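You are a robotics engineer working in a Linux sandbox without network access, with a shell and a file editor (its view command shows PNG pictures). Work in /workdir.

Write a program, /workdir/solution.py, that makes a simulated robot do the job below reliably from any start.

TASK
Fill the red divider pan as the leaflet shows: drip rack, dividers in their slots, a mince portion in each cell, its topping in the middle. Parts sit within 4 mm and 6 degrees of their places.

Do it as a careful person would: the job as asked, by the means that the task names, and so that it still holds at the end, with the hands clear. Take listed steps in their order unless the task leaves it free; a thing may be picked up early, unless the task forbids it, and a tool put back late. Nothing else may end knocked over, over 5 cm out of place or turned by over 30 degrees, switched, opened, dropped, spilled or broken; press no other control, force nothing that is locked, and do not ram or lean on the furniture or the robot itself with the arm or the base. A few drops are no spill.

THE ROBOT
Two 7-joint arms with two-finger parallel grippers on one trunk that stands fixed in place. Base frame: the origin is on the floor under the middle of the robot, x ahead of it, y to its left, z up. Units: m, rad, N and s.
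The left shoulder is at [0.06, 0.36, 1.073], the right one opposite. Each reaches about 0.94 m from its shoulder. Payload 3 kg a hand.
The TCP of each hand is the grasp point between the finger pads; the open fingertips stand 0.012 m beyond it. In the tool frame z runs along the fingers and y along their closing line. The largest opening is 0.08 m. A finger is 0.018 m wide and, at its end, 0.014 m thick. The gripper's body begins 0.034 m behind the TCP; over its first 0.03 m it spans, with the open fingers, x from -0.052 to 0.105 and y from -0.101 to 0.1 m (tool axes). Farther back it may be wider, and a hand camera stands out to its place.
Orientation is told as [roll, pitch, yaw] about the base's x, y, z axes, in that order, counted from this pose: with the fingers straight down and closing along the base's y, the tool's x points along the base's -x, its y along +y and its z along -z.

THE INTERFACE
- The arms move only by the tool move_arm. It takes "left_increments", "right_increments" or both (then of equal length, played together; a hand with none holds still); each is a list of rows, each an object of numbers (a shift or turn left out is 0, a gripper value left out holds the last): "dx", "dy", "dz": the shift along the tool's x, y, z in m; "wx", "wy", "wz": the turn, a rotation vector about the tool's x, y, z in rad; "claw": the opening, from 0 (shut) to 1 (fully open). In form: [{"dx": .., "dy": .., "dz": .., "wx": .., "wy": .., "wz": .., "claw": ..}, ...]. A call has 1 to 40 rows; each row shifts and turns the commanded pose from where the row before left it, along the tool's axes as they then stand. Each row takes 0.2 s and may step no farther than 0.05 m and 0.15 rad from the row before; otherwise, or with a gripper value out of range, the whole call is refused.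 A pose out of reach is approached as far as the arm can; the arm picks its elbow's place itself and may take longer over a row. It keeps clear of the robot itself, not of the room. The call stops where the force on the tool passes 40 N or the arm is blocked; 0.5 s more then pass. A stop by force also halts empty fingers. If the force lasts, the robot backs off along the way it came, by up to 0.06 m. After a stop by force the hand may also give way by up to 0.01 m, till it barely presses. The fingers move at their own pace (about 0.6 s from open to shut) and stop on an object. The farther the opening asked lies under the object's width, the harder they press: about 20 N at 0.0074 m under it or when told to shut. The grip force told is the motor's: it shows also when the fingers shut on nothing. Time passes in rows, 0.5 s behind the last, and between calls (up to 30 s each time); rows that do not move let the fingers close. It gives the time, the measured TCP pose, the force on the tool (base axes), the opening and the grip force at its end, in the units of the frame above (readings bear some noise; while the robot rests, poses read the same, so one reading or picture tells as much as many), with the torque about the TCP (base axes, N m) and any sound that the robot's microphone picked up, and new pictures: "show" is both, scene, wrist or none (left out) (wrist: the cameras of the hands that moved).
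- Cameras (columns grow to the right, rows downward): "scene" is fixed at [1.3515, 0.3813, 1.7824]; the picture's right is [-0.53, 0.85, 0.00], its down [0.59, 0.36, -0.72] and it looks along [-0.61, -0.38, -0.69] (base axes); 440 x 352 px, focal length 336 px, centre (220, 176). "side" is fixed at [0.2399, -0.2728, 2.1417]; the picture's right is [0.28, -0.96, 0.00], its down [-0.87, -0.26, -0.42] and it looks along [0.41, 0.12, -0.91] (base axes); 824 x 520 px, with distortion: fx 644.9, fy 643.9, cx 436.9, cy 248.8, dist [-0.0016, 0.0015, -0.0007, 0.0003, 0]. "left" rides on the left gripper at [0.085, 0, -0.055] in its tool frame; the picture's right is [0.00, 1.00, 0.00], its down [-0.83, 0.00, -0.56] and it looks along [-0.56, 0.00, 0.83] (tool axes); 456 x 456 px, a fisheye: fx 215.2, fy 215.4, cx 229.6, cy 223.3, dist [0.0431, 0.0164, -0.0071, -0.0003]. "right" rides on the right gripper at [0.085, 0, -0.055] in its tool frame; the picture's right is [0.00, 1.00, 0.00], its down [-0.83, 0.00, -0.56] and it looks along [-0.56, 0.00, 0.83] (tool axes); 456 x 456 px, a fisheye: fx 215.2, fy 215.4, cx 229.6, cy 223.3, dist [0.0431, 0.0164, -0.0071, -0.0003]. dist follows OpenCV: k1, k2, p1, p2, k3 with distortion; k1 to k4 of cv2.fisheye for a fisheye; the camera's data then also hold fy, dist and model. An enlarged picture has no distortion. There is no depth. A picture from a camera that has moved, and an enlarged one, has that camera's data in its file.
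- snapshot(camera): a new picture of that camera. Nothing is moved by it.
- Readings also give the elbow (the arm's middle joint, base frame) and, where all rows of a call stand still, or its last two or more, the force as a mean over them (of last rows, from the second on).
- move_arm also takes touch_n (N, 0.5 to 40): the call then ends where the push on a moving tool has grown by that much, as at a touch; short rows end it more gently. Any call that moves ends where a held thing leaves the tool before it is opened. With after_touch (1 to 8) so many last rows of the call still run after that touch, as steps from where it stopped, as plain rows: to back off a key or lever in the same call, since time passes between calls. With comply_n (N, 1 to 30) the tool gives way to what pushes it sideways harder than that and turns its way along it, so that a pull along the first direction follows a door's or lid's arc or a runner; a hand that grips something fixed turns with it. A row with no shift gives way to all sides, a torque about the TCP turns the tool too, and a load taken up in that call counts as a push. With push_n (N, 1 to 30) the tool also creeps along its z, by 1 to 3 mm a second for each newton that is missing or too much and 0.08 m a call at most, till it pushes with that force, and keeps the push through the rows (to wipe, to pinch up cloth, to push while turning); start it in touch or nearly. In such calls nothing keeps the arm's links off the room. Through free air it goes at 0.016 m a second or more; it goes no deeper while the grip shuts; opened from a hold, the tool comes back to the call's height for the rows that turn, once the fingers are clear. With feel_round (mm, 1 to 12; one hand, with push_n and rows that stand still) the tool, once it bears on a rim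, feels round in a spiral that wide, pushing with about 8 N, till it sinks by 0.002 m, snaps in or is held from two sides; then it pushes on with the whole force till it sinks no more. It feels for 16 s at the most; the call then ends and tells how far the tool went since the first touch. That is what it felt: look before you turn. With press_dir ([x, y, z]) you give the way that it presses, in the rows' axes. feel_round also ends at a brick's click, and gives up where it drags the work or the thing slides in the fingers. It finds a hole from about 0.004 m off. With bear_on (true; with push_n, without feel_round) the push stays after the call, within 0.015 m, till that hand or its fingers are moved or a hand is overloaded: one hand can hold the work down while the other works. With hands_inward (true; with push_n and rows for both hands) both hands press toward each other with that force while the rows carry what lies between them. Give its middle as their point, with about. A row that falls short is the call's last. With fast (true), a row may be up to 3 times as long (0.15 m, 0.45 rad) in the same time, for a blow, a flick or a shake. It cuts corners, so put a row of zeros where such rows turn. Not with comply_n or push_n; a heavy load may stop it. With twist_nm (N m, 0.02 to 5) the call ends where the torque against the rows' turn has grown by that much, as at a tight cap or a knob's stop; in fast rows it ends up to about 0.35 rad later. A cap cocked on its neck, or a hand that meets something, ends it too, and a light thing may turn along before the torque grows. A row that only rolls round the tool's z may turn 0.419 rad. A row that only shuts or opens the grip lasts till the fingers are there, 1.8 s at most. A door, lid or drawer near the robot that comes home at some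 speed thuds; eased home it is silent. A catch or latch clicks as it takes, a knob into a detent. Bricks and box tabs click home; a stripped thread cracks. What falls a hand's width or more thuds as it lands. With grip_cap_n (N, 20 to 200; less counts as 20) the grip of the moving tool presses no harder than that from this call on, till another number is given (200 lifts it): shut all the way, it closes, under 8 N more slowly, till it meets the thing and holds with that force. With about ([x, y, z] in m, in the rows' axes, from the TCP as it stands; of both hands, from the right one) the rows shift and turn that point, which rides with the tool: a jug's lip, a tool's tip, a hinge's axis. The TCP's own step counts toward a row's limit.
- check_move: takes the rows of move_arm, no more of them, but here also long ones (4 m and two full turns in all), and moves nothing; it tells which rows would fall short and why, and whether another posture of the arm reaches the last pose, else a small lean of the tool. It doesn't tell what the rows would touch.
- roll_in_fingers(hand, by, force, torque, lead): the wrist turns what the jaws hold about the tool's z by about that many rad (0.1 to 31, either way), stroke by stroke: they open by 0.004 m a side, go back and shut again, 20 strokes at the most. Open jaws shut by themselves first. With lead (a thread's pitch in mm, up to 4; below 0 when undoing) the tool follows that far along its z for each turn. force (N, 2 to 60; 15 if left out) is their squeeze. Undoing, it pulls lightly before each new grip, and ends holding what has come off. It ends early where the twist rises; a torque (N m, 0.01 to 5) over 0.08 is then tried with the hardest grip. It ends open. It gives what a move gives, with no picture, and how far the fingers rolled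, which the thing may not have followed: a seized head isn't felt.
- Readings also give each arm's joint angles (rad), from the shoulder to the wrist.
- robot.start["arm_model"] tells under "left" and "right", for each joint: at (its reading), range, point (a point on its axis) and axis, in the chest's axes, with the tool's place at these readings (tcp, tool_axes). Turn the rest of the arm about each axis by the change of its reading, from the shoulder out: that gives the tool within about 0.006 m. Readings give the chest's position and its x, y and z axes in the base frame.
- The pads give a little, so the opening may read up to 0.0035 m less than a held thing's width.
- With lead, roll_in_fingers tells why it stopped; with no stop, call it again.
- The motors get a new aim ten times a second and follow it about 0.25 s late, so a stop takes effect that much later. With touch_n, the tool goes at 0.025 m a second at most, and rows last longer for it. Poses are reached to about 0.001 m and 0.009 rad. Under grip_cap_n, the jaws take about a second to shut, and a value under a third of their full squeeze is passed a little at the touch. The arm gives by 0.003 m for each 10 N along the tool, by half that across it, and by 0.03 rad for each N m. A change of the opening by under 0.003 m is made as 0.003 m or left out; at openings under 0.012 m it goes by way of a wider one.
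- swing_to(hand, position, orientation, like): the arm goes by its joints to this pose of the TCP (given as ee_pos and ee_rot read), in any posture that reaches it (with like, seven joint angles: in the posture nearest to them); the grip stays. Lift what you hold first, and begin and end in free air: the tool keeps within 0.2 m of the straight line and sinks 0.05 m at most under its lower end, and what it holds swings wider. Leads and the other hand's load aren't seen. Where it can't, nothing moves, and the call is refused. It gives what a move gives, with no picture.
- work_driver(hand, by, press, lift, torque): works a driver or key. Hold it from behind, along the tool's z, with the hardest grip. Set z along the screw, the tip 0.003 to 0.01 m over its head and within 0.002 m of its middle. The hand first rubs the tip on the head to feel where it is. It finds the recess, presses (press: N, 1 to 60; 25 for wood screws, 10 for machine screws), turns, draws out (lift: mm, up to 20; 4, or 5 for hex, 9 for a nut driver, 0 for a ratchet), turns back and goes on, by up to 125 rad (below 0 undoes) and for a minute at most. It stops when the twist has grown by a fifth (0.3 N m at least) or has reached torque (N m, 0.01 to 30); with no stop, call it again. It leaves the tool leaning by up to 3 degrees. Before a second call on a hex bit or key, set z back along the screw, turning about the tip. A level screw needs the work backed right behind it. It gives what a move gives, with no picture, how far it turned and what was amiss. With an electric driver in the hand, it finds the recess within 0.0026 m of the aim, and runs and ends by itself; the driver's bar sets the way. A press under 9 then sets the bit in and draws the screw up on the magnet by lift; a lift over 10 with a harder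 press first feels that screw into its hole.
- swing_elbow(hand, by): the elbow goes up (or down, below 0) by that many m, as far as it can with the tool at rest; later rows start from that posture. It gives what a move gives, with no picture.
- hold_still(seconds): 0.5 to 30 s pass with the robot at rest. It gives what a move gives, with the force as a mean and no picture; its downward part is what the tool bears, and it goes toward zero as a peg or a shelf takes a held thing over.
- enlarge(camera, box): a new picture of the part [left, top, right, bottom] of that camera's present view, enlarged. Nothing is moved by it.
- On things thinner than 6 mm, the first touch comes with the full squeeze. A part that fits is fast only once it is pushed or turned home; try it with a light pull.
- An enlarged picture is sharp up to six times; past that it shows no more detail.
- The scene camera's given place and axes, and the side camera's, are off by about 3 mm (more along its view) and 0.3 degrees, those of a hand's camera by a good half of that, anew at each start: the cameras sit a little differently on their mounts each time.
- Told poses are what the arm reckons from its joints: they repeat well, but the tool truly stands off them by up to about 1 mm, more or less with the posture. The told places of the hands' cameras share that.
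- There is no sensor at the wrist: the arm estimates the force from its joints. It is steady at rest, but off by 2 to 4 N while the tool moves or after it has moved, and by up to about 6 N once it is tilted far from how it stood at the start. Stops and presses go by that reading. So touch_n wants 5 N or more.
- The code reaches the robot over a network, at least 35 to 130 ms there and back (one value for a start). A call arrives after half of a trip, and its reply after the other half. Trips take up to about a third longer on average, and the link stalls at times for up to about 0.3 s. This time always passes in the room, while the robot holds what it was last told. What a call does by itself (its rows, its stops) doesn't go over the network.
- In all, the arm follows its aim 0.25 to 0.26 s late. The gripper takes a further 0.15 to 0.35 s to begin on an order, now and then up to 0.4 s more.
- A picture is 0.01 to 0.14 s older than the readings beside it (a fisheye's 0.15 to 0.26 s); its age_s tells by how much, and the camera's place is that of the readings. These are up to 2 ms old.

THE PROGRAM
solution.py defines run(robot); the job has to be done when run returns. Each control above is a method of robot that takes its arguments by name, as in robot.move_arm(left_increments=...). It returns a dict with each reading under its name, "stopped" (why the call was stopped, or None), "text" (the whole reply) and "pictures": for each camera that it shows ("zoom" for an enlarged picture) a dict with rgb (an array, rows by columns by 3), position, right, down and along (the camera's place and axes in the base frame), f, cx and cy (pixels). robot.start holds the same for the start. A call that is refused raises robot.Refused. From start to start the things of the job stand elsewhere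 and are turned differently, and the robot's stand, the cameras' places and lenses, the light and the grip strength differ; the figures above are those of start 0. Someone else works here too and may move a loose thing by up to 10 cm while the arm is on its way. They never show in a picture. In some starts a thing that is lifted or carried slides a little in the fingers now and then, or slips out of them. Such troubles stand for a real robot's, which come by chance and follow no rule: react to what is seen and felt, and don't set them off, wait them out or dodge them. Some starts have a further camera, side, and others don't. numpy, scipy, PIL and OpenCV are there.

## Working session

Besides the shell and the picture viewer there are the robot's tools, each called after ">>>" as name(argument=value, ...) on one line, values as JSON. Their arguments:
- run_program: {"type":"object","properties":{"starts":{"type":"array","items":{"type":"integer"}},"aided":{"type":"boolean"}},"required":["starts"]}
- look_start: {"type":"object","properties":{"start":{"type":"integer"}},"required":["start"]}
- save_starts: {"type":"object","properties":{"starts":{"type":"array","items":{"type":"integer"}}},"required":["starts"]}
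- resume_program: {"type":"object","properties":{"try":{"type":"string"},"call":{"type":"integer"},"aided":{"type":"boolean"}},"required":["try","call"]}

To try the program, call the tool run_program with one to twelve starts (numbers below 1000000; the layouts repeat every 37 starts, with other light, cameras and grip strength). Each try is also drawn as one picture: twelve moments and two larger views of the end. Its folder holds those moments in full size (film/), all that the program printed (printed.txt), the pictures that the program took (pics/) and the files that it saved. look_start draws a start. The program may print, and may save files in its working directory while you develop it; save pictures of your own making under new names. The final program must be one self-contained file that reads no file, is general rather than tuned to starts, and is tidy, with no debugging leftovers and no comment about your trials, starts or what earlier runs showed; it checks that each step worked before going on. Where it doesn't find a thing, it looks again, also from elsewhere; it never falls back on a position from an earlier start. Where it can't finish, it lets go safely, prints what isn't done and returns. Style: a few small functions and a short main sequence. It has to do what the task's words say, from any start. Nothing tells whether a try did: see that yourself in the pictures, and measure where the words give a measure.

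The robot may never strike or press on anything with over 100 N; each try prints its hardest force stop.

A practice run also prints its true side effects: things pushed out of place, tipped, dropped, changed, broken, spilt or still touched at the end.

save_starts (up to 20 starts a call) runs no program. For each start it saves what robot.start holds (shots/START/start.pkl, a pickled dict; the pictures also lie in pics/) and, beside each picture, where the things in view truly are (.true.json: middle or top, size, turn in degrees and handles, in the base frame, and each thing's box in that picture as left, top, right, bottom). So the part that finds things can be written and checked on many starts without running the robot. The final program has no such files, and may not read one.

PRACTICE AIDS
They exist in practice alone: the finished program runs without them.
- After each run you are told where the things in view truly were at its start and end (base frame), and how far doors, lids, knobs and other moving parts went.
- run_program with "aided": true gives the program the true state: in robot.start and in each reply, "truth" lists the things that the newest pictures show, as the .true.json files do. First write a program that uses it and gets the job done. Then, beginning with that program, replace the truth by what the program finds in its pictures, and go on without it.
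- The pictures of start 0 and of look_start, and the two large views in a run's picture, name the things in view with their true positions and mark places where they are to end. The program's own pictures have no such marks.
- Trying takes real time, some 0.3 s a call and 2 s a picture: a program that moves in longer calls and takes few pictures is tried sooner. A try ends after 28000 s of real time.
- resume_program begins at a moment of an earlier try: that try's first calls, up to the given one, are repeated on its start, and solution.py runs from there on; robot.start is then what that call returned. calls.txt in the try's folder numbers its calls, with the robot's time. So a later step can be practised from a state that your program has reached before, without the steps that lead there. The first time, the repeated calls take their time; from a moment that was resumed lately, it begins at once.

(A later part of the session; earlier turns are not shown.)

```bash
cd /workdir; ls; ls runs | tail -30; wc -l src/*.py; cat dev/build.sh
```

```text
dev
out
pics
runs
shots
solution.py
src
start0
019_start54
019_start58
019_start68
020_start38
020_start46
021_start49
021_start50
021_start55
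021_start56
021_start57
021_start59
021_start60
021_start61
021_start62
021_start63
021_start64
021_start65
022_start63
023_start41
023_start57
023_start61
023_start62
023_start63
023_start64
023_start66
023_start67
023_start69
023_start70
023_start71
023_start72
  115 src/a_geom.py
  138 src/b_arm.py
  243 src/c_vision.py
  204 src/d_plan.py
  377 src/e_job.py
 1077 total
#!/bin/bash
cd /workdir
if [ "$1" = dev ]; then cat src/a_geom.py src/c_vision.py src/b_arm.py src/d_plan.py src/e_job.py dev/aidlib.py dev/spy.py > solution.py
else cat src/a_geom.py src/c_vision.py src/b_arm.py src/d_plan.py src/e_job.py | grep -v TRACE > solution.py; fi
python -c "import solution" && rm -rf __pycache__
```

```bash
cd /workdir; cat src/a_geom.py src/b_arm.py
```

```text
"""Fill the divider pan as the leaflet shows: rack, dividers, mince, toppings.

Poses are 4x4 matrices in the base frame. A thing's frame lies in the middle of its underside, with y along the
line on which the fingers close. A hand's frame lies in the TCP, with z up the fingers and y along their closing line.
"""
from collections import namedtuple
from copy import copy
from functools import lru_cache
from itertools import product

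import cv2
import numpy as np
from numpy.linalg import inv, norm
from scipy.spatial import ConvexHull
from scipy.spatial.transform import Rotation

MM = 0.001
COUNTER, BOARD = 0.910, 0.922
BOARD_HALF = np.array([0.11, 0.42])
HOLDERS = [(-0.042, 0.22), (-0.085, 0.29), (-0.042, 0.355)]  # the dividers' stands on the board
SLOTS = [0.0545, 0.0, -0.0545]  # along the pan
CELLS = [0.0825, 0.0275, -0.0275, -0.0825]  # their middles along the pan
TOPPINGS = ["onion", "green pepper", "egg", "orange pepper"]  # from left to right on the leaflet
FOOD = ["mince", *TOPPINGS]


# ---------------------------------------------------------------- poses and shapes

def frame(x=0.0, y=0.0, z=0.0, roll=0.0, pitch=0.0, yaw=0.0):
    """The pose that is turned by yaw, then tipped by the level rotation vector (roll, pitch)."""
    pose = np.eye(4)
    tip, turn = (cv2.Rodrigues(np.array(vector, float))[0] for vector in ((roll, pitch, 0), (0, 0, yaw)))
    pose[:3, :3] = tip @ turn
    pose[:3, 3] = x, y, z
    return pose


def unframe(pose):
    """The six numbers that frame() makes this pose of."""
    up, turn = pose[:3, 2], pose[:3, :3]
    tip = np.array([-up[1], up[0]]) / np.sinc(np.arccos(np.clip(up[2], -0.999, 1)) / np.pi)
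    return np.r_[pose[:3, 3], tip, np.arctan2(turn[1, 0] - turn[0, 1], turn[0, 0] + turn[1, 1])]


def raised(pose, height):
    return frame(z=height) @ pose


def apply(pose, points):
    return points @ np.swapaxes(pose[..., :3, :3], -1, -2) + pose[..., None, :3, 3]


def apart(pose, other):
    return norm(pose[:3, 3] - other[:3, 3])


def wrapped(angle, period=2 * np.pi):
    return (angle + period / 2) % period - period / 2


def box(xs, ys, zs):
    """The corners of a box whose limits are given in mm."""
    return np.array(list(product(xs, ys, zs)), float) * MM


def rounded(half_x, half_y, corner, levels):
    """An upright body with rounded corners; levels holds its (height, inset) pairs, all in mm."""
    angle = (np.arange(32) + 0.5) * np.pi / 16
    ring = np.c_[np.cos(angle), np.sin(angle)]
    core = np.sign(ring) * (half_x - corner, half_y - corner)
    return np.vstack([np.c_[core + ring * (corner - inset), np.full(32, z)] for z, inset in levels]) * MM


def mirrored(*parts):
    return [part * (side, side, 1) for part in parts for side in (1, -1)]


SLICE = [rounded(19.7, 19.7, 19.7, [(0, 0), (10.5, 0)])]
SHAPES = {  # convex parts
    "pan": mirrored(box((53, 56), (-116, 116), (0, 61)), box((-56, 56), (113, 116), (0, 61)),
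                    box((-40, 40), (116, 132), (58, 61))),
    "rack": [box((-46.5, 46.5), (-110, 110), (7, 9))] + mirrored(box((-20.5, 20.5), (104, 112), (64, 84))),
    "divider": [np.vstack([box((-50, 50), (-1, 1), (0,)), box((-52, 52), (-1, 1), (49,))])],
    "mince": [rounded(45, 23.5, 11, [(0, 3), (1, 1), (3.5, 0), (34, 0), (38, 1.2), (40.6, 3.7), (41.8, 8)])],
    **{name: SLICE for name in TOPPINGS},
}
Grip = namedtuple("Grip", "width tips offsets force")  # tips: the fingertips' height; force: the least that holds it
GRIPS = {"rack": Grip(0.008, 0.065, (0.108, -0.108), None), "divider": Grip(0.002, 0.035, (0,), None),
         "mince": Grip(0.047, 0.024, (0,), 3.3), **{name: Grip(0.040, 0.002, (0,), 1.5) for name in TOPPINGS}}
CAMERA = frame(-0.085, 0, 0.055)  # on the hand


def hand_parts(gap):
    """The hand's convex parts: fingers, body, wrist, the box beside it and the camera."""
    y = gap / 2 / MM
    finger = np.vstack([box((-9, 9), (y, y + 14.5), (-12.5,)), box((-10, 10), (y, y + 26), (21,))])
    return mirrored(finger, box((-11, 11), (y + 10, y + 26), (21, 33))) + [
        box((-20, 20), (-104, 104), (32, 105)), box((-45, 45), (-45, 45), (108, 200)),
        box((28, 54), (-13, 13), (44, 80)), box((-108, -72), (-13, 13), (44, 82))]


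class Thing:
    def __init__(self, kind, pose):
        self.kind, self.pose = kind, pose

    def parts(self):
        return [apply(self.pose, part) for part in SHAPES[self.kind]]

    def middle(self):
        return apply(self.pose, np.vstack(SHAPES[self.kind])).mean(0)

    def holds(self, point):
        """Whether the point lies within this thing's bounds."""
        local, corners = apply(inv(self.pose), point[None])[0], np.vstack(SHAPES[self.kind])
        return ((corners.min(0) - 0.005 < local) & (local < corners.max(0) + 0.005)).all()


# ---------------------------------------------------------------- the arms

class Arm:
    REACH = 0.715  # from the shoulder to the wrist
    TWIST = 2.6  # the last joint's travel to either side

    def __init__(self, robot, name, side):
        self.robot, self.name, self.side = robot, name, side
        self.shoulder = np.array([0.06, 0.36 * side, 1.073])
        self.home = frame(0.36, 0.48 * side, 1.2)
        self.reading, self.mount_errors = robot.start, []

    @property
    def pose(self):
        pose = frame(*self.reading[self.name + "_ee_pos"])
        pose[:3, :3] = Rotation.from_euler("xyz", self.reading[self.name + "_ee_rot"]).as_matrix()
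        return pose

    @property
    def gap(self):
        return self.reading[self.name + "_finger_gap"]

    @property
    def squeeze(self):
        return self.reading[self.name + "_grasp_force"]

    def span(self, poses):
        """How far the wrist has to be from the shoulder for these poses of the hand."""
        up = poses[..., :3, 2]
        way = poses[..., :3, 3] + 0.207 * up - self.shoulder
        along = (way * up).sum(-1)
        return np.hypot(along, norm(way - along[..., None] * up, axis=-1) - 0.088)

    def twist(self, poses):
        """How far the last joint stands from the middle of its travel."""
        way = poses[..., :3, 3] + 0.207 * poses[..., :3, 2] - self.shoulder
        yaw = np.arctan2(poses[..., 1, 0] - poses[..., 0, 1], poses[..., 0, 0] + poses[..., 1, 1])
        return wrapped(yaw - np.arctan2(way[..., 1], way[..., 0]) + self.side * np.pi / 4)

    def trespasses(self, poses):
        """Whether the hand in these poses comes too near to the other one at its home."""
        body = poses[..., :2, 3] + 0.1 * poses[..., :2, 2]
        return norm(body - self.home[:2, 3] * (1, -1), axis=-1) < 0.3

    def within_reach(self, pose):
        """The pose, drawn toward the shoulder as far as need be."""
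        pose = pose.copy()
        while self.span(pose) > self.REACH:
            way = pose[:2, 3] - self.shoulder[:2]
            pose[:2, 3] -= way / norm(way) * MM
        return pose

    def path(self, goals, step):
        """Short steps from here through the goals that turn the hand the way its last joint allows."""
        poses = [self.pose]
        for goal in map(self.within_reach, goals):
            first, last = unframe(poses[-1]), unframe(goal)
            turn = self.twist(goal) - self.twist(poses[-1])
            way = np.r_[last[:5] - first[:5], turn + wrapped(last[5] - first[5] - turn)]
            count = int(max(norm(way[:3]), norm(way[3:]) * 0.3) / step) + 1
            poses += [self.within_reach(frame(*(first + way * (index + 1) / count))) for index in range(count)]
        return np.array(poses)

    def send(self, rows, **options):
        """Play rows; False if the arm was stopped on the way."""
        for first in range(0, len(rows), 40):
            self.reading = self.robot.move_arm(**{self.name + "_increments": rows[first:first + 40]}, **options)
            if self.reading["stopped"]:
                return False
        return True

    def move(self, *goals, gap=None, step=0.035, **options):
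        """Go through the poses in turn; False if the arm was stopped on the way."""
        poses, rows = self.path(goals, step), []
        for change in inv(poses[:-1]) @ poses[1:]:
            numbers = np.r_[change[:3, 3], Rotation.from_matrix(change[:3, :3]).as_rotvec()] * (-1, 1, -1, -1, 1, -1)
            rows.append(dict(zip(("dx", "dy", "dz", "wx", "wy", "wz"), numbers.tolist())))
        if gap is not None:
            rows[0]["claw"] = gap / 0.08
        return self.send(rows, **options)

    def settle(self, goal, touch):
        """Feel the way to the pose; False if something stays in the way."""
        for _ in range(4):
            before = self.pose
            if self.move(goal, touch_n=touch) or apart(self.pose, goal) < 0.0025:
                return True
            if apart(self.pose, before) < 0.0015:
                break
        return False

    def draw(self, motion):
        """Press down lightly from here, and keep pressing while the hand makes the motion."""
        self.send([{}] * 3)
        press = dict(push_n=max(self.reading[self.name + "_wrist_force"][2] + 4, 1),
                     press_dir=(self.pose[2, :3] * (1, -1, 1)).tolist())
        self.send([{}] * 10, **press)
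        self.move(motion @ self.pose, step=0.0017, **press)
        self.move(raised(self.pose, 0.03))

    def fingers(self, gap, **options):
        self.send([{"claw": float(np.clip(gap / 0.08, 0, 1))}], **options)

    def pinch(self, kind):
        """Shut the fingers on steel, or on food just far enough to bear it."""
        width, force = GRIPS[kind].width, GRIPS[kind].force
        if force is None:
            return self.fingers(0, grip_cap_n=200)
        asked = width - 0.0012 - force / 3300
        for _ in range(5):
            self.fingers(asked, grip_cap_n=20)
            self.reading = self.robot.hold_still(seconds=0.8)
            if self.squeeze > force or self.gap < width - 0.006:
                return
            asked -= min(force + 1.3 - self.squeeze, 4.5) / 3000
            self.fingers(self.gap + 0.005)

    def let_go(self, gap):
        self.fingers(gap)
        self.move(raised(self.pose, 0.012), touch_n=8)
        self.move(raised(self.pose, 0.04))

    def has(self, kind):
        return self.squeeze > 0.5 and self.gap > 0.5 * GRIPS[kind].width

    def view(self):
        """The last picture, with the camera's place set right by where the open fingers show."""
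        view = View(self.reading["pictures"][self.name], self.pose, self.gap)
        if self.gap > 0.0797 and len(self.mount_errors) < 7:
            self.mount_errors.append(mount_error(view))
        view.eye -= self.pose[:3, :3] @ np.median(self.mount_errors or [np.zeros(3)], 0)
        return view

    def look(self):
        self.send([{}] * 5, show="wrist")
        return self.view()
```

```bash
cd /workdir; cat src/e_job.py
```

```text
# ---------------------------------------------------------------- keeping track of things

Step = namedtuple("Step", "kind along height")  # where a part belongs, along the pan and above its underside
STEPS = ([Step("rack", 0.0, 0.004)] + [Step("divider", along, 0.0125) for along in SLOTS]
         + [Step("mince", along, 0.013) for along in CELLS]
         + [Step(kind, along, 0.0548) for kind, along in zip(TOPPINGS, CELLS)])
SEEN, CLEAR = 0.42, 0.55  # how well an outline has to fit for the thing to count as seen, and as seen for sure
SLACK = {  # how far a thing may be off where it is expected: when loose, in the hand and in the pan
    "rack": ((8, 8, 5, 3, 3, 4), (2, 1, 3, 2, 2, 1), (3, 3, 3, 2, 2, 2)),
    "divider": ((1.5, 3, 1, 0.3, 0.3, 2), None, (1.5, 1, 3, 0.3, 2, 1.5)),
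    "mince": ((4, 4, 3, 5, 5, 3), (0.1, 0.1, 3, 0.3, 1, 0.3), (4, 3, 0.2, 0.2, 0.2, 3)),
    **{name: ((4, 4, 3, 5, 5, 0.1), (1, 0.1, 1, 0.1, 3, 0.1), (4, 4, 0.3, 2, 2, 0.1)) for name in TOPPINGS},
}
LOOSE, HELD, PLACED = range(3)
AIMS = {"rack": 0.9, "divider": 0.9, "mince": 0.42}  # a part is corrected if it is off by more than this share
DODGES = np.array([(0, 0), (0, 1.5), (0, -1.5), (2, 0), (-2, 0), (0, 3), (0, -3)]) * MM  # tried where a part catches


def nearest(views, pose):
    return sorted(views, key=lambda view: norm(view.eye - pose[:3, 3]))[:2]


class Kitchen:
    """What is known of the things on the counter, and the ways to look for them."""

    def __init__(self, robot):
        self.arms = [Arm(robot, "left", 1), Arm(robot, "right", -1)]
        self.busy = self.arms[0]
        self.board = self.pan = None
        self.loose, self.placed = [], {}

    def others(self, thing=None):
        return [other for other in (self.pan, *self.loose, *self.placed.values()) if other not in (None, thing)]

    def relief(self, without=None):
        return Relief(self.board, self.others(without))

    def missing(self, kind):
        return sum(step.kind == kind for step in STEPS) - sum(thing.kind == kind for thing in self.others())

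    def place(self, step):
        """Where a part belongs; a topping half way between the middles of its cell and of its portion."""
        portion = STEPS[STEPS.index(step) - len(CELLS)]
        x, y = self.offset(portion)[:2] / 2 if step.kind in TOPPINGS and portion in self.placed else (0, 0)
        return self.pan.pose @ frame(x, y + step.along, step.height)

    def offset(self, step):
        """How a placed part is shifted and turned from its place."""
        place, thing = self.place(step), self.placed[step]
        *_, roll, pitch, yaw = unframe(inv(place) @ thing.pose)
        shift = (thing.middle() - Thing(step.kind, place).middle()) @ place[:3, :3]
        return np.r_[shift, roll, pitch, 0 if step.kind in TOPPINGS else wrapped(yaw, np.pi)]

    def sits(self, step, share=1.0):
        """Whether a part lies within that share of the 4 mm and 6 degrees that are allowed."""
        return step in self.placed and max(norm(self.offset(step)[:2]) / 0.004, abs(self.offset(step)[2]) / 0.006,
                                           norm(self.offset(step)[3:]) / np.radians(6)) < share

    def park(self, arm):
        if apart(arm.pose, arm.home) > 0.02:
            arm.move(raised(arm.pose, max(BOARD + 0.17 - arm.pose[2, 3], 0)), arm.home)

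    def travel(self, arm, pose, height=0.15, **options):
        """Go up, across and down to the pose, with the other arm out of the way."""
        self.park(self.arms[arm is self.arms[0]])
        self.busy = arm
        near = apart(pose, arm.pose) < 0.03 and abs(arm.twist(pose) - arm.twist(arm.pose)) < 0.3
        above = [] if near else [raised(end, max(BOARD + height - end[2, 3], 0)) for end in (arm.pose, pose)]
        return arm.move(*above, pose, **options)

    def look_down(self, place, height, ways=8, holder=None):
        """A picture from as nearly that high above the place as an arm gets, turned in one of so many ways."""
        options = []
        for arm, way in product([holder] if holder else self.arms, range(ways)):
            wanted = place @ frame(z=height, yaw=2 * np.pi * way / ways) @ frame(pitch=0.3) @ inv(CAMERA)
            pose = arm.within_reach(wanted)
            cost = 2 * apart(pose, wanted) + 0.012 * abs(arm.twist(pose) - arm.twist(arm.pose))
            cost += 0.03 * (arm is not self.busy) + (abs(arm.twist(pose)) > 2.4 or arm.trespasses(pose))
            options.append((cost, arm, pose))
        _, arm, pose = min(options, key=lambda option: option[0])
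        self.travel(arm, pose, max(height - 0.08, 0.15), gap=None if holder else 0.08)
        return arm.look()

    def fit(self, thing, pose, views, slack, reach, outlines=OUTLINES):
        others = self.others(thing)
        alike = [other for other in others if other.kind == thing.kind == "mince" and outlines is OUTLINES]
        return fit(outlines[thing.kind], pose, views, slack, reach, others, alike)

    def measure(self, thing, views, reach=0.005):
        """Set a loose thing's pose right by the pictures; how well it then fits them."""
        pose, quality = self.fit(thing, thing.pose, views, SLACK[thing.kind][LOOSE], reach)
        fits = [(quality, quality, pose)]
        if thing.kind in FOOD:
            ways = rests(thing.kind, thing.pose, self.board)
            fits = fits if pose[2, 3] > min(way[2, 3] for way in ways) - 0.003 else []
            for way in ways:
                slack = (8, 8, 0.7, 0.5, 0.5, 8) if way[2, 2] > 0.999 else (8, 8, 2, 3, 3, 8)
                pose, quality = self.fit(thing, way, views, slack, reach)
                fits.append((quality + 0.08, quality, pose))
        _, quality, thing.pose = max(fits, key=lambda result: result[0])
        return quality

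    def search(self, kind, views):
        """Add to the loose things those of this kind that are missing and show in the pictures."""
        rated, count = [], self.missing(kind)
        for likeness, pose in spot(kind, views, self.board[:2, 3], BOARD_HALF + 0.13)[:2 * count + 4]:
            thing = Thing(kind, pose)
            if not any(other.holds(thing.middle()) for other in self.others() if other.kind != "rack"):
                quality = self.measure(thing, nearest(views, pose), 0.008)
                astray = abs(apply(inv(self.board), thing.middle()[None])[0, :2]) - BOARD_HALF - 0.03
                rated.append((likeness * quality - norm(astray.clip(0)), quality, thing))
        found = []
        for rating, quality, thing in sorted(rated, key=lambda entry: -entry[0]):
            if rating > 0.06 and quality > SEEN and not any(other.holds(thing.middle()) for other in found):
                found.append(thing)
        self.loose += found[:count]

    def fit_pan(self, pose, views, reach, held=()):
        """The pan's pose by its rim and the dividers in it, and how well it fits."""
        slots = [SLOT_LINES[step.along] for step in self.placed if step.kind == "divider"]
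        inside = [thing for thing in self.placed.values() if thing.kind != "divider"]
        slack = (reach / MM, reach / MM, 1, 0.2, 0.2, reach / MM / 2)
        return fit(slots + OUTLINES["pan"], pose, views, slack, reach, [*inside, *held])

    def locate_pan(self, views):
        """Find the pan, where it was or elsewhere. True if it is seen."""
        pose, quality = self.fit_pan(self.pan.pose, views, 0.006) if self.pan else (None, 0)
        if quality < CLEAR:
            fits = [fit(OUTLINES["pan"], guess, nearest(views, guess), (8, 8, 1, 0.2, 0.2, 4))
                    for _, guess in spot("pan", views, self.board[:2, 3], BOARD_HALF + 0.08)[:3]]
            pose, quality = max(fits + [(pose, quality)], key=lambda result: result[1])
        if quality > SEEN:
            self.set_pan(pose)
        return quality > SEEN

    def set_pan(self, pose):
        """Note the pan's pose; what lies in it moves along."""
        x, y, *_, yaw = unframe(pose)
        before = unframe(self.pan.pose)[5] if self.pan else 0
        pose = frame(x, y, BOARD, yaw=before + wrapped(yaw - before, np.pi))
        for thing in self.placed.values():
            thing.pose = pose @ inv(self.pan.pose) @ thing.pose
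        self.pan = Thing("pan", pose)

    def find_board(self):
        """True once the board shows in the hands' pictures, taken from other places if need be."""
        views = [arm.view() for arm in self.arms]
        for x in (0.55, 0.7, None):
            found = spot("board", views, (0.65, 0.1), (0.35, 0.7))
            if found and found[0][0] > 0.3:
                self.board = found[0][1]
                return True
            views += [self.look_down(frame(x, y, BOARD), 0.36) for y in (0.4, -0.2) if x]
        return False

    def survey(self, aside=0.0):
        """Look over the whole board and note where the pan and all parts that aren't yet in it are."""
        places = sorted((0.32, 0.11, -0.11, -0.32), key=lambda y: -y * self.busy.side)
        views = [self.look_down(self.board @ frame(aside, y + aside), 0.3) for y in places]
        for _, pose in spot("board", views, self.board[:2, 3], BOARD_HALF + 0.1)[:1]:
            x, y, *_, yaw = unframe(fit(OUTLINES["board"], pose, views, (10, 10, 1, 0.2, 0.2, 2))[0])
            self.board = frame(x, y, BOARD, yaw=yaw)
        self.loose = []
        if not self.locate_pan(views):
            return
        dividers = [Thing("divider", self.board @ frame(x, y, yaw=np.pi / 2)) for x, y in HOLDERS]
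        rated = {divider: self.measure(divider, nearest(views, divider.pose), 0.003) for divider in dividers}
        dividers.sort(key=rated.get, reverse=True)
        self.loose += [divider for divider in dividers[:self.missing("divider")] if rated[divider] > 0.47]
        for kind in ("rack", "mince", "green pepper", "orange pepper", "egg", "onion"):
            if self.missing(kind):
                self.search(kind, views)

    def inspect(self, step):
        """Look into the pan and note whether this part is at its place, and how it lies."""
        aside = -np.copysign(0.06, step.along) if step.kind == "divider" else 0
        views = [self.look_down(self.pan.pose @ frame(0, step.along + aside), 0.19, 4 if step.kind in FOOD else 2)]
        self.placed.pop(step, None)
        if self.locate_pan(views):
            thing = Thing(step.kind, self.place(step))
            shifts = (0, -0.006, 0.006) if step.kind in FOOD else (0,)
            fits = [self.fit(thing, thing.pose @ frame(x), views, SLACK[step.kind][PLACED],
                             0.008 if step.kind in FOOD else 0.004, IN_PAN) for x in shifts]
            thing.pose, quality = max(fits, key=lambda result: result[1])
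            TRACE.append(quality)
            if quality > 0.5:
                self.placed[step] = thing


# ---------------------------------------------------------------- the job

class Cook(Kitchen):
    """Takes the parts and puts them into the pan."""

    def goal(self, step):
        """Where a part is to be let go: at its place, but mince far enough in to pass the rack's handles."""
        if step.kind != "mince":
            return self.place(step)
        along = np.clip(step.along, *self.offset(STEPS[0])[1] + np.array([-0.0803, 0.0803]))
        return self.pan.pose @ frame(0, along, step.height)

    def slide(self, thing, motion):
        """Draw a thing along with the shut fingertips on its top."""
        arm, pose = way_to_slide(self.arms, thing, motion, self.relief(thing)) or (None, None)
        if arm and self.travel(arm, raised(pose, 0.005), gap=0):
            arm.draw(motion)

    def loosen(self, thing):
        """Slide a thing that is hemmed in or too far off to where it can be gripped. True if it is seen there."""
        if self.measure(thing, [self.look_down(frame(*thing.pose[:3, 3]), 0.19)]) < SEEN:
            return False
        motion = best_shift(self.arms, thing, self.relief(thing))
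        self.slide(thing, motion)
        self.loose.remove(thing)
        self.search(thing.kind, [self.look_down(motion @ frame(*thing.pose[:3, 3]), 0.24)])
        return not self.missing(thing.kind)

    def centre(self, step):
        """Slide a portion that lies in its cell to the middle of it."""
        x, y, *_, yaw = self.offset(step)
        place = self.place(step)
        self.slide(self.placed[step], place @ inv(place @ frame(x, y, yaw=yaw)))

    def approach(self, thing, goal):
        """Bring the open hand over the thing till a close look bears out where it is. Gives arm, hold and grip."""
        for _ in range(4):
            relief = self.relief(thing)
            costs, poses, gaps = ways_to_take(self.arms, thing.kind, thing.pose, relief)
            costs += ways_to_put(self.arms, thing.kind, goal, relief)[0].min(2, keepdims=True)
            side, hold, turn = np.unravel_index(costs.argmin(), costs.shape)
            arm, grip, before = self.arms[side], poses[hold, turn], thing.pose
            if costs.min() > NO_WAY or not self.travel(arm, raised(grip, 0.045), gap=gaps[hold, turn]):
                break
            if self.measure(thing, [arm.look()]) < SEEN:
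                break
            change = unframe(inv(before) @ thing.pose)
            if norm(change[:3]) < 0.007 and norm(change[3:]) < 0.15:
                return arm, holds(thing.kind)[hold], thing.pose @ inv(before) @ grip
        return None, None, None

    def take(self, thing, goal):
        """Grip the thing and lift it a little. Gives the arm and its hold, or None."""
        arm, hold, grip = self.approach(thing, goal)
        if arm is None:
            return None
        kind, gap, up = thing.kind, arm.gap, frame(*thing.pose[:3, 2] * 0.02) @ grip
        arm.move(raised(up, arm.pose[2, 3] - up[2, 3]), up)
        if arm.settle(grip, 6):
            arm.pinch(kind)
            if arm.has(kind) and arm.gap < GRIPS[kind].width + 0.004:
                if any(not arm.has(kind) or arm.move(up) for _ in range(3)) and arm.has(kind):
                    return arm, hold
        arm.let_go(gap)
        return None

    def put(self, arm, thing, hold, step, stopover=None):
        """Carry the thing to its place, or to the stopover, and let it go there. False if it is lost on the way."""
        kind, into_pan = thing.kind, stopover is None

        def release():
            costs, poses = ways_to_put([arm], kind, self.goal(step) if into_pan else stopover, relief, hold[None])
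            return poses[0, costs.argmin()]

        def shift(x, y):
            return self.pan.pose @ frame(x, y) @ inv(self.pan.pose)

        inward = -np.copysign(0.004, step.along) if into_pan and abs(step.along) > 0.07 else 0
        dodges = list(DODGES)
        for attempt in range(10):
            relief = self.relief(thing)
            aim = release()
            detours = [shift(x, 0) for x in ((0, 0.115, -0.115) if into_pan and not attempt else (0,))]
            if arm.move(*carriage(arm, kind, hold, shift(0, inward) @ aim, relief, detours)) and arm.has(kind):
                view = arm.look()
                hold = self.measure_held(arm, thing, hold, view)
                steady = not into_pan or self.check_pan(arm, thing, view, may_search=attempt < 4)
                if steady and norm((release() - aim)[:2, 3]) < 0.005:
                    aim = shift(*dodges.pop(0)) @ release()
                    if self.lower(arm, kind, way_down(arm, kind, hold, aim, shift(0, inward), relief)) or not dodges:
                        break
            if not arm.has(kind):
                break
        held = arm.has(kind)
        arm.let_go(GRIPS[kind].width + 0.008)
        return held

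    def lower(self, arm, kind, way):
        """Feel the way down with the held thing. False if it catches; one that has slid in the grip lands early."""
        arm.move(way[0])
        down = all(arm.settle(pose, 6 if kind in FOOD else 8) and arm.has(kind) for pose in way[1:])
        return down or kind != "mince" and apart(arm.pose, way[-1]) < 0.014

    def measure_held(self, arm, thing, hold, view):
        """The hold as the picture shows it, since things slide in the fingers."""
        thing.pose, slack = arm.pose @ inv(hold), SLACK[thing.kind][HELD]
        if slack:
            pose, quality = self.fit(thing, thing.pose, [view], slack, 0.004)
            TRACE.append(quality)
            thing.pose = pose if quality > SEEN else thing.pose
        return inv(thing.pose) @ arm.pose

    def check_pan(self, arm, thing, view, may_search):
        """True if the pan is about where it was; else it is looked for from higher up."""
        pose, quality = self.fit_pan(self.pan.pose, [view], 0.003, [thing])
        TRACE.append(quality)
        steep = view.eye[2] > BOARD + 0.115
        if quality > CLEAR and apart(pose, self.pan.pose) < (0.004 if steep else 0.007):
            self.set_pan(pose if steep else self.pan.pose)
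        elif may_search:
            self.locate_pan([self.look_down(self.pan.pose, 0.3, holder=arm)])
            return False
        return True

    def fetch(self, step):
        """Bring the handiest part of this kind to its place, or one move nearer to it. False if that goes wrong."""
        goal = self.goal(step)
        routes = [(*route(self.arms, step.kind, thing.pose, goal, self.relief(thing)), thing)
                  for thing in self.loose if thing.kind == step.kind]
        if not routes:
            return False
        cost, stopover, thing = min(routes, key=lambda option: option[0] + 20 * apart(option[2].pose, goal))
        if cost > NO_WAY:
            return step.kind in FOOD and self.loosen(thing)
        taken = self.take(thing, goal if stopover is None else stopover)
        if not taken:
            return False
        if self.put(taken[0], thing, taken[1], step, stopover) and stopover is not None:
            thing.pose = stopover
            return True
        self.loose.remove(thing)
        self.inspect(step)
        return step in self.placed

    def fill(self, step):
        """See a part into its place, with new looks and new tries if it is moved, lost or lands badly.

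        While a lost part isn't found, no other one is fetched, for it may lie in the way.
        """
        corrections, unseen = 0, self.missing(step.kind)
        for attempt in range(10):
            if step in self.placed:
                if self.sits(step, AIMS.get(step.kind, 0.65) + 0.12 * corrections) or corrections == 3:
                    break
                corrections += 1
                if step.kind == "mince":
                    self.centre(step)
                    self.inspect(step)
                    continue
                self.loose.append(self.placed.pop(step))
            if self.missing(step.kind) > unseen or not self.fetch(step):
                self.survey((0, 0.03, -0.03)[attempt % 3])
                if self.missing(step.kind):
                    self.inspect(step)
        return self.sits(step, 2)


def run(robot):
    cook = Cook(robot)
    try:
        for aside in (0, -0.04, 0.04) if cook.find_board() else ():
            cook.survey(aside)
            if cook.pan and not any(cook.missing(step.kind) for step in STEPS):
                break
        if cook.pan and all(cook.fill(step) for step in STEPS):
            for step in STEPS[-len(TOPPINGS):-1]:
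                cook.inspect(step)
                if not cook.sits(step, 0.9):
                    cook.fill(step)
    except robot.Refused as refusal:
        print("A move was refused:", refusal)
    for arm in cook.arms:
        cook.park(arm)
    for step in STEPS:
        if not cook.sits(step):
            print(f"Not done: the {step.kind} at {step.along / MM:+.0f} mm along the pan isn't at its place")
```

```bash
cd /workdir; cat src/d_plan.py; cat dev/spy.py; cat dev/slips.py; cat dev/logs.py
```

```text
# ---------------------------------------------------------------- planning grips

NO_WAY = 100  # the cost of a pose that is out of reach or blocked


def surface(parts):
    """Points all over the undersides and flanks of these parts."""
    points = []
    for part in parts:
        low, high = part[part[:, 2] == part[:, 2].min()], part[part[:, 2] == part[:, 2].max()]
        for share in (0, 0.15, 0.4, 0.7, 1):
            level = low + share * (high - low) if len(part) == 8 else part * (1, 1, share)
            xs, ys = (np.linspace(a, b, int((b - a) / 0.006) + 2) for a, b in zip(level.min(0)[:2], level.max(0)[:2]))
            flank = share > 0 and np.ptp(xs) > 0.023
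            points += product(xs[[0, -1]] if flank else xs, ys, level[:1, 2])
    return np.array(points)


@lru_cache
def hand_points(gap):
    return surface(hand_parts(gap))


class Relief:
    """How high things stand on and around the board, on a grid of 1 mm."""
    CORNER, SIZE = np.array([0.3, -0.6]), (900, 1500)

    def __init__(self, board, things):
        self.board = board
        heights = np.full(self.SIZE, COUNTER, np.float32)
        parts = [apply(board, box((-110, 110), (-420, 420), (0,)))]
        parts += [apply(board @ frame(x, y), box((-8, 8), (-58, 58), (12,))) for x, y in HOLDERS]
        parts += [part for thing in things for part in thing.parts()]
        for part in sorted(parts, key=lambda part: part[:, 2].max()):
            outline = cv2.convexHull(np.column_stack(self.cells(part)[::-1]).astype(np.int32))
            cv2.fillConvexPoly(heights, outline, part[:, 2].max())
        self.grown = np.stack([cv2.dilate(heights, cv2.getStructuringElement(cv2.MORPH_ELLIPSE, (2 * mm + 1,) * 2))
                               for mm in (0, 3, 7)])

    def cells(self, points):
        cells = np.clip(np.rint((points[..., :2] - self.CORNER) / MM), 0, np.subtract(self.SIZE, 1)).astype(int)
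        return cells[..., 0], cells[..., 1]

    def overlap(self, points):
        """How far the points would have to rise to be clear of things by 0, by 3 and by 7 mm all round."""
        rows, columns = self.cells(points)
        return np.maximum((self.grown[:, rows, columns] - points[..., 2]).max(-1), 0)

    def risk(self, points):
        """How deep the points reach behind and beside the board, where other kitchen things stand."""
        local = apply(inv(self.board), points[..., ::5, :])
        outside = np.maximum(local[..., 0] - BOARD_HALF[0], abs(local[..., 1]) - BOARD_HALF[1])
        return np.maximum(np.minimum(2 * (outside - 0.03), 0.2) - local[..., 2], 0).max(-1)


def leanings(tips, offsets=(0,)):
    """Poses of the hand with its fingertips this high, leaning more or less about the closing line."""
    return np.array([frame(0, y, tips + 0.0125 * np.cos(lean) + 0.009 * abs(np.sin(lean)), pitch=lean)
                     for y in offsets for lean in np.radians([0, 10, -10, 20, -20, 30, -30, 40, -40, 50, -50])])


def holds(kind):
    """The ways to hold a thing, as poses of the hand in its frame."""
    return leanings(GRIPS[kind].tips, GRIPS[kind].offsets)


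def turns(kind):
    """The turns under which a thing looks the same."""
    return np.array([frame(yaw=yaw) for yaw in np.radians(range(0, 360, 15 if kind in TOPPINGS else 180))])


def effort(arms, poses, rise):
    """For each arm, what it costs to come straight down by rise into these poses."""
    above = poses.copy()
    above[..., 2, 3] += rise
    lean, costs = np.arccos(np.clip(poses[..., 2, 2], -1, 1)), []
    flat_view = 40 * np.maximum(0.04 - poses[..., 2, :3] @ CAMERA[:3, 3], 0)
    for arm in arms:
        span, twist = np.maximum(arm.span(poses), arm.span(above)), abs(arm.twist(poses))
        beyond = (span > arm.REACH - 0.003) | (twist > arm.TWIST) | (lean > 0.9) | arm.trespasses(poses)
        costs.append(4 * lean ** 2 + 0.1 * twist ** 2 + 1900 * np.maximum(span - 0.675, 0) ** 2 + NO_WAY * beyond)
    return np.array(costs) + flat_view


def hindrance(poses, gap, relief):
    """What it costs that the hand in these poses comes near to things."""
    points = apply(poses, hand_points(gap))
    touching, close, near = relief.overlap(points)
    return NO_WAY * (touching > 0) + 1000 * touching + 2 * (close > 0) + (near > 0) + 30 * relief.risk(points)


def ways_to_take(arms, kind, pose, relief):
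    """For each arm, hold and turn the cost, and for each hold and turn the hand's pose and opening."""
    poses, gaps = pose @ turns(kind) @ holds(kind)[:, None], GRIPS[kind].width + np.array([0.016, 0.007])
    costs = np.array([hindrance(poses, gap, relief) + price for price, gap in enumerate(gaps)])
    return effort(arms, poses, 0.035) + costs.min(0), poses, gaps[costs.argmin(0)]


def ways_to_put(arms, kind, goal, relief, grips=None):
    """For each arm, hold and turn the cost, and the hand's poses, as low as it can go over the goal."""
    rolls = (0, 0.1, -0.1) if kind == "mince" else (0,)
    places = np.concatenate([goal @ frame(roll=roll) @ turns(kind) for roll in rolls])
    poses = places @ (holds(kind) if grips is None else grips)[:, None]
    points = apply(poses, hand_points(GRIPS[kind].width + 0.008)) - (0, 0, MM)
    _, drop, close = relief.overlap(points)
    poses[..., 2, 3] += drop
    cost = (200 if kind == "mince" else 500) * drop + (close > drop + MM) + 30 * relief.risk(points)
    cost += np.repeat(60 * np.abs(rolls), len(turns(kind)))
    return effort(arms, poses, np.maximum(BOARD + 0.068 - goal[2, 3] - drop, 0.01)) + cost, poses


def way_to_slide(arms, thing, motion, relief):
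    """Arm and hand pose for pressing on a thing's top, a little behind its middle, and drawing it along; or None."""
    way = (motion @ thing.pose - thing.pose)[:3, 3] @ thing.pose[:3, :3]
    top = thing.pose @ frame(*-0.15 * way[:2], SHAPES[thing.kind][0][:, 2].max())
    poses = frame(*top[:3, 3]) @ turns(TOPPINGS[0]) @ leanings(0)[:, None]
    costs = sum(effort(arms, ends, 0.01) + hindrance(ends, 0, relief) for ends in (poses, motion @ poses))
    best = np.unravel_index(costs.argmin(), costs.shape)
    return (arms[best[0]], poses[best[1:]]) if costs[best] < NO_WAY else None


def free(kind, places, relief, margin):
    """Whether such a thing would lie on the board at these places, and clear of others by that margin (0, 1 or 2)."""
    footprint = np.array(list(product(np.linspace(-1, 1, 13), np.linspace(-1, 1, 9), [1])))
    points = apply(places, footprint * (*SHAPES[kind][0].max(0)[:2] - 0.002, MM))
    on_board = (abs(apply(inv(relief.board), points)[..., :2]) < BOARD_HALF).all((-1, -2))
    return on_board, relief.overlap(points)[margin] == 0


def stopovers(kind, relief):
    """Free places on the board, those first that lie nearest to both shoulders."""
    places = np.array([relief.board @ frame(x, y, yaw=yaw) for x, y, yaw in product(
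        np.arange(-0.08, 0.09, 0.02), np.arange(-0.38, 0.39, 0.02), np.radians(range(0, 180, 30)))])
    places = places[np.logical_and(*free(kind, places, relief, 2))]
    return places[np.argsort(np.hypot(places[:, 0, 3] - 0.06, abs(places[:, 1, 3]) + 0.36))]


def route(arms, kind, pose, goal, relief):
    """The cost of getting a thing to its goal, and the stopover at which it had best be gripped anew, if any."""
    take, put = ways_to_take(arms, kind, pose, relief)[0].min(2), ways_to_put(arms, kind, goal, relief)[0].min(2)
    routes, least = [((take + put).min(), None)], take.min() + put.min()
    for place in stopovers(kind, relief)[:200:5] if kind in FOOD and take.min() < NO_WAY else ():
        if min(cost for cost, _ in routes) < least + 8:
            break
        first = take + ways_to_put(arms, kind, place, relief)[0].min(2)
        second = ways_to_take(arms, kind, place, relief)[0].min(2) + put
        routes.append((first.min() + second.min() + 6, place))
    return min(routes, key=lambda option: option[0])


def best_shift(arms, thing, relief):
    """The slide along the board after which a thing that can't be gripped lies best for a grip."""
    x, y, *_, yaw = unframe(thing.pose)
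    options = []
    for angle, length in product(np.radians(range(0, 360, 30)), (0.025, 0.045)):
        way = np.array([np.cos(angle), np.sin(angle)]) * length
        places = np.array([frame(*(x, y) + share * way, BOARD, yaw=yaw) for share in (0.3, 0.6, 1)])
        on_board, clear = free(thing.kind, places, relief, 0)
        cost = ways_to_take(arms, thing.kind, places[-1], relief)[0].min() + 100 * way[0]
        options.append((cost + 40 * ~on_board[-1] + NO_WAY * (~clear).sum(), frame(*way * 1.2)))
    motions = (motion for _, motion in sorted(options, key=lambda option: option[0]))
    return next((motion for motion in motions if way_to_slide(arms, thing, motion, relief)), np.eye(4))


def carriage(arm, kind, hold, end, relief, detours):
    """Poses that bring a held thing to above the end, low, and by the detour that crosses the fewest things."""
    load, ways = apply(inv(hold), surface(SHAPES[kind])), []
    for detour in detours:
        poses = arm.path([detour @ end, end], 0.025)
        poses[:, 2, 3] = COUNTER
        points = apply(poses, np.vstack([load, hand_points(round(arm.gap, 3))]))
        heights = COUNTER + np.maximum(relief.overlap(points)[2], relief.risk(points)) + 0.015
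        heights[-1] = max(heights[-1], end[2, 3] + 0.008)
        poses[:, 2, 3] = np.maximum.reduce([np.pad(heights, 2, "edge")[k:k + len(heights)] for k in range(5)])
        below = relief.grown[0][relief.cells(points[:, :len(load)])]
        middles = apply(inv(relief.board), (poses @ inv(hold))[:, :3, 3])
        cost = 1 + 8 * (below > BOARD + 0.02).any(1) + 40 * (middles[:, 0] < -BOARD_HALF[0])
        ways.append((cost.sum() + 100 * (arm.span(detour @ end) > arm.REACH), poses))
    return min(ways, key=lambda way: way[0])[1]


ENTRIES = {  # the point (x, z) that a part is tipped about; then the tip, the shift and the height of each stage
    "rack": ((0, 0.008), [(0.35, 0, 0.085), (0.35, 0, 0.024), (0, 0, 0.02)]),
    "divider": ((0.05, 0), [(0.26, -0.004, 0.064), (0.26, -0.004, 0.042), (0.085, 0.003, 0.042), (0, 0.003, 0.037)]),
}


def way_down(arm, kind, hold, aim, inward, relief):
    """The poses by which a held thing is lowered to the aim, the first of them still clear above it.

    Rack and dividers have little room, so they go in one side first. Mince comes down beside the rack's handle.
    """
    part, beside = aim @ inv(hold), inward @ aim
    if kind in ENTRIES:
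        (x, z), stages = ENTRIES[kind]
        ways = np.array([[part @ frame(side * (x + shift), 0, z + height, pitch=side * tip) @ frame(-side * x, 0, -z)
                          for tip, shift, height in stages] for side in (1, -1)]) @ hold
        costs = effort([arm], ways, 0)[0] + hindrance(ways, GRIPS[kind].width, relief)
        return [*ways[costs.sum(1).argmin()], aim]
    clear = max(BOARD + 0.068 - part[2, 3], 0) if kind == "mince" else 0.002
    way = [raised(beside, clear), raised(aim, clear)] if apart(aim, beside) > MM else []
    return [raised(beside, arm.pose[2, 3] - beside[2, 3]), *way, aim]


import pickle, time
LOG = []; KITCHEN = []; LAST = {}
def note(*a):
    t = max(arm.reading['time_s'] for arm in KITCHEN[0].arms)
    print(f'{t:.0f}', *[np.round(x, 2).tolist() if isinstance(x, (np.ndarray, float, np.floating)) else x for x in a], file=open('notes.txt', 'a'))
def things_of(r):
    t = r.get('truth') or []
    return t['things'] if isinstance(t, dict) else t
def versus(thing):
    k = KITCHEN[0]; c = [t for T in LAST.values() for t in T if NAMES.get(t['name']) == thing.kind]
    if not c: return ''
    mid = apply(thing.pose, np.array([[0, 0, HEIGHT.get(thing.kind, .011) / 2]]))[0]
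    t = min(c, key=lambda t: norm(t['centre'] - mid)); x = unframe(thing.pose)
    yaw = 0 if thing.kind in TOPPINGS else np.degrees(wrapped(x[5] - unframe(true_pose(t, k.board))[5], np.pi))
    return f"err{((mid - t['centre']) / MM).round(1).tolist()} tilt {np.degrees(norm(x[3:5])):.0f}/{t['tilt']} yaw {yaw:.1f}"
def spy(cls, name):
    def deco(f):
        old = getattr(cls, name)
        setattr(cls, name, lambda self, *a, **k: f(old, self, *a, **k))
    return deco
@spy(Kitchen, '__init__')
def _(old, self, robot): old(self, robot); KITCHEN.append(self)
@spy(Arm, 'view')
def _(old, self):
    v = old(self); k = KITCHEN[0]; T = things_of(self.reading); f = __import__('sys')._getframe(2); chain = []
    while f and len(chain) < 12: chain.append(f.f_code.co_name); f = f.f_back
    label = next((c for c in chain if c in ('survey', 'inspect', 'approach', 'put', 'find_board', 'check_pan', 'fetch')), chain[0])
    if label != 'survey': LAST.clear()
    LAST[len(LOG) % 4] = T; p = v.lens; TRACE.clear()
    LOG.append(dict(label=label, kind=getattr(k, 'now', None), pic=dict(p, rgb=cv2.imencode('.png', p['rgb'])[1]), truth=T, arm=self.name, pose=self.pose, gap=self.gap,
                    shift=self.pose[:3, :3].T @ (v.eye - p['position']), things=[(t.kind, t.pose) for t in k.others()], board=k.board, placed={tuple(s): t.pose for s, t in k.placed.items()}, t=self.reading['time_s']))
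    pickle.dump(LOG[-1], open('log.pks', 'ab')); LOG[-1] = None
    return v
@spy(Arm, 'send')
def _(old, self, rows, **o):
    r = old(self, rows, **o)
    if not r: note('STOP', str(self.reading['stopped']).split('hand):')[-1][:34], self.pose[:3, 3] * 1000, self.gap * 1000, self.squeeze)
    if not r: print(self.reading['time_s'], rows[0], o, self.reading['stopped'], file=open('stops.txt', 'a'))
    if self.reading.get('sound'): note('SOUND', self.reading['sound'])
    return r
@spy(Arm, 'pinch')
def _(old, self, kind): old(self, kind); note('pinch', self.name, self.gap * 1000, self.squeeze, 'lean', np.degrees(unframe(self.pose)[3:]).round())
@spy(Kitchen, 'survey')
def _(old, self, *a):
    old(self, *a); note('SURVEY', len(LOG) - 1, 'missing', [s.kind for s in STEPS if self.missing(s.kind)])
    for t in self.others():
        v = versus(t)
        if t not in self.placed.values() and v and (norm(eval(v[3:v.index(']') + 1])) > 3.5 or abs(eval(v.split()[-3].replace('/', '-'))) > 5): note('  ', t.kind, v)
@spy(Kitchen, 'measure')
def _(old, self, thing, views, *a):
    q = old(self, thing, views, *a)
    if not a: note('pre', len(LOG) - 1, thing.kind, q, versus(thing))
    return q
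def lastq(): return round(TRACE[-1], 2) if TRACE and np.isscalar(TRACE[-1]) else None
@spy(Cook, 'measure_held')
def _(old, self, arm, thing, hold, view):
    h = old(self, arm, thing, hold, view); d = unframe(hold @ inv(h)); note('held', len(LOG) - 1, lastq(), (d[:3] / MM).round(1), np.degrees(d[3:]).round(), versus(thing)); return h
@spy(Cook, 'check_pan')
def _(old, self, *a, **k):
    b = self.pan.pose; r = old(self, *a, **k)
    note('pan' if r and apart(b, self.pan.pose) < .0025 else 'PAN', r, lastq(), (self.pan.pose - b)[:2, 3] / MM, versus(self.pan))
    return r
@spy(Kitchen, 'inspect')
def _(old, self, s):
    old(self, s); q = lastq()
    c = [t for T in LAST.values() for t in T]; tr = ''
    pan = [t for t in c if NAMES.get(t['name']) == 'pan']; mine = [t for t in c if NAMES.get(t['name']) == s.kind]
    if pan and mine:
        P = max(true_pose(pan[0], self.board) @ turns('mince'), key=lambda P: np.trace(P.T @ self.pan.pose)) @ frame(0, s.along, s.height + HEIGHT.get(s.kind, .011) / 2)
        t = min(mine, key=lambda t: norm(t['centre'] - P[:3, 3])); tr = f"true {(apply(inv(P), np.array([t['centre']]))[0] / MM).round(1).tolist()} {t['tilt']} {wrapped(t['yaw'] - pan[0]['yaw'], 90) * (s.kind not in TOPPINGS):.0f}"
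    note('PUT' if self.sits(s, .6) else 'BAD', len(LOG) - 1, s.kind, round(s.along * 1000), q, *([(self.offset(s)[:3] / MM).round(1), np.degrees(self.offset(s)[3:]).round()] if s in self.placed else ['unseen']), tr)
@spy(Cook, 'fill')
def _(old, self, step): self.now = step.kind; return old(self, step)
@spy(Cook, 'slide')
def _(old, self, thing, motion): note('SLIDE', thing.kind, (motion @ thing.pose - thing.pose)[:2, 3] / MM); old(self, thing, motion)
@spy(Cook, 'lower')
def _(old, self, arm, kind, way):
    r = old(self, arm, kind, way)
    if not r: note('BLOCKED', kind, (arm.pose - way[-1])[:3, 3] / MM)
    return r
@spy(Cook, 'put')
def _(old, self, arm, thing, hold, step, stopover=None):
    r = old(self, arm, thing, hold, step, stopover)
    if not r or stopover is not None: note('LOST' if not r else 'RELAY', thing.kind)
    return r
plain_run = run
def run(robot):
    try: plain_run(robot)
    finally: note('cpu', time.process_time(), __import__('resource').getrusage(0).ru_maxrss // 1000)
import glob,re,sys
for f in sorted(glob.glob('runs/0[12]*/notes.txt')):
    if int(f[5:8])<int(sys.argv[1]): continue
    L=open(f).read().split('\n'); o=[]; kind=None; fresh=False
    for l in L:
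        w=l.split()
        if len(w)<2: continue
        if w[1]=='pre': kind=w[3][0]
        if w[1]=='pinch': fresh=True
        if w[1]=='LOST': o.append(kind+':OUT'); fresh=False
        if w[1]=='held' and fresh and 'err' in l:
            b=[eval(x) for x in re.findall(r'\[.*?\]',l)]; z=b[2][2]-b[0][2]; fresh=False
            o.append(kind+(':%.0f'%z if abs(z)>2.1 else ''))
    print(f[5:16],' '.join(o))
import pickle,glob,cv2,numpy as np
def log(run):
    f=glob.glob(f'/workdir/runs/{run}/log.pk?')[0]
    if f.endswith('l'): L=pickle.load(open(f,'rb'))
    else:
        L=[]; h=open(f,'rb')
        while h.peek(1): L.append(pickle.load(h))
    for e in L:
        e['pic']['rgb']=cv2.imdecode(e['pic']['rgb'],1)
    return L
def sheet(ims,cols,out='/workdir/out/a.png',sc=1):
    ims=[cv2.resize(np.ascontiguousarray(i),None,fx=sc,fy=sc,interpolation=cv2.INTER_CUBIC if sc>1 else cv2.INTER_AREA) for i in ims]
    h,w=max(i.shape[0] for i in ims),max(i.shape[1] for i in ims)
    ims=[np.pad(i,((0,h-i.shape[0]),(0,w-i.shape[1]),(0,0))) for i in ims]
    while len(ims)%cols: ims.append(np.zeros_like(ims[0]))
    cv2.imwrite(out,np.vstack([np.hstack(ims[i:i+cols]) for i in range(0,len(ims),cols)])[:,:,::-1])
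def tag(im,t):
    im=im.copy(); cv2.putText(im,t,(3,14),0,.45,(255,255,0),1); return im
if __name__=='__main__':
    import sys
    L=log(sys.argv[1])
    if len(sys.argv)==2: print(' '.join(f"{i}:{e['label']}-{(e['kind'] or '')[:3]}" for i,e in enumerate(L)))
    else: sheet([tag(L[int(i)]['pic']['rgb'][30:380],f"{i} {L[int(i)]['label']} {L[int(i)]['kind']}") for i in sys.argv[2:]],4)
```

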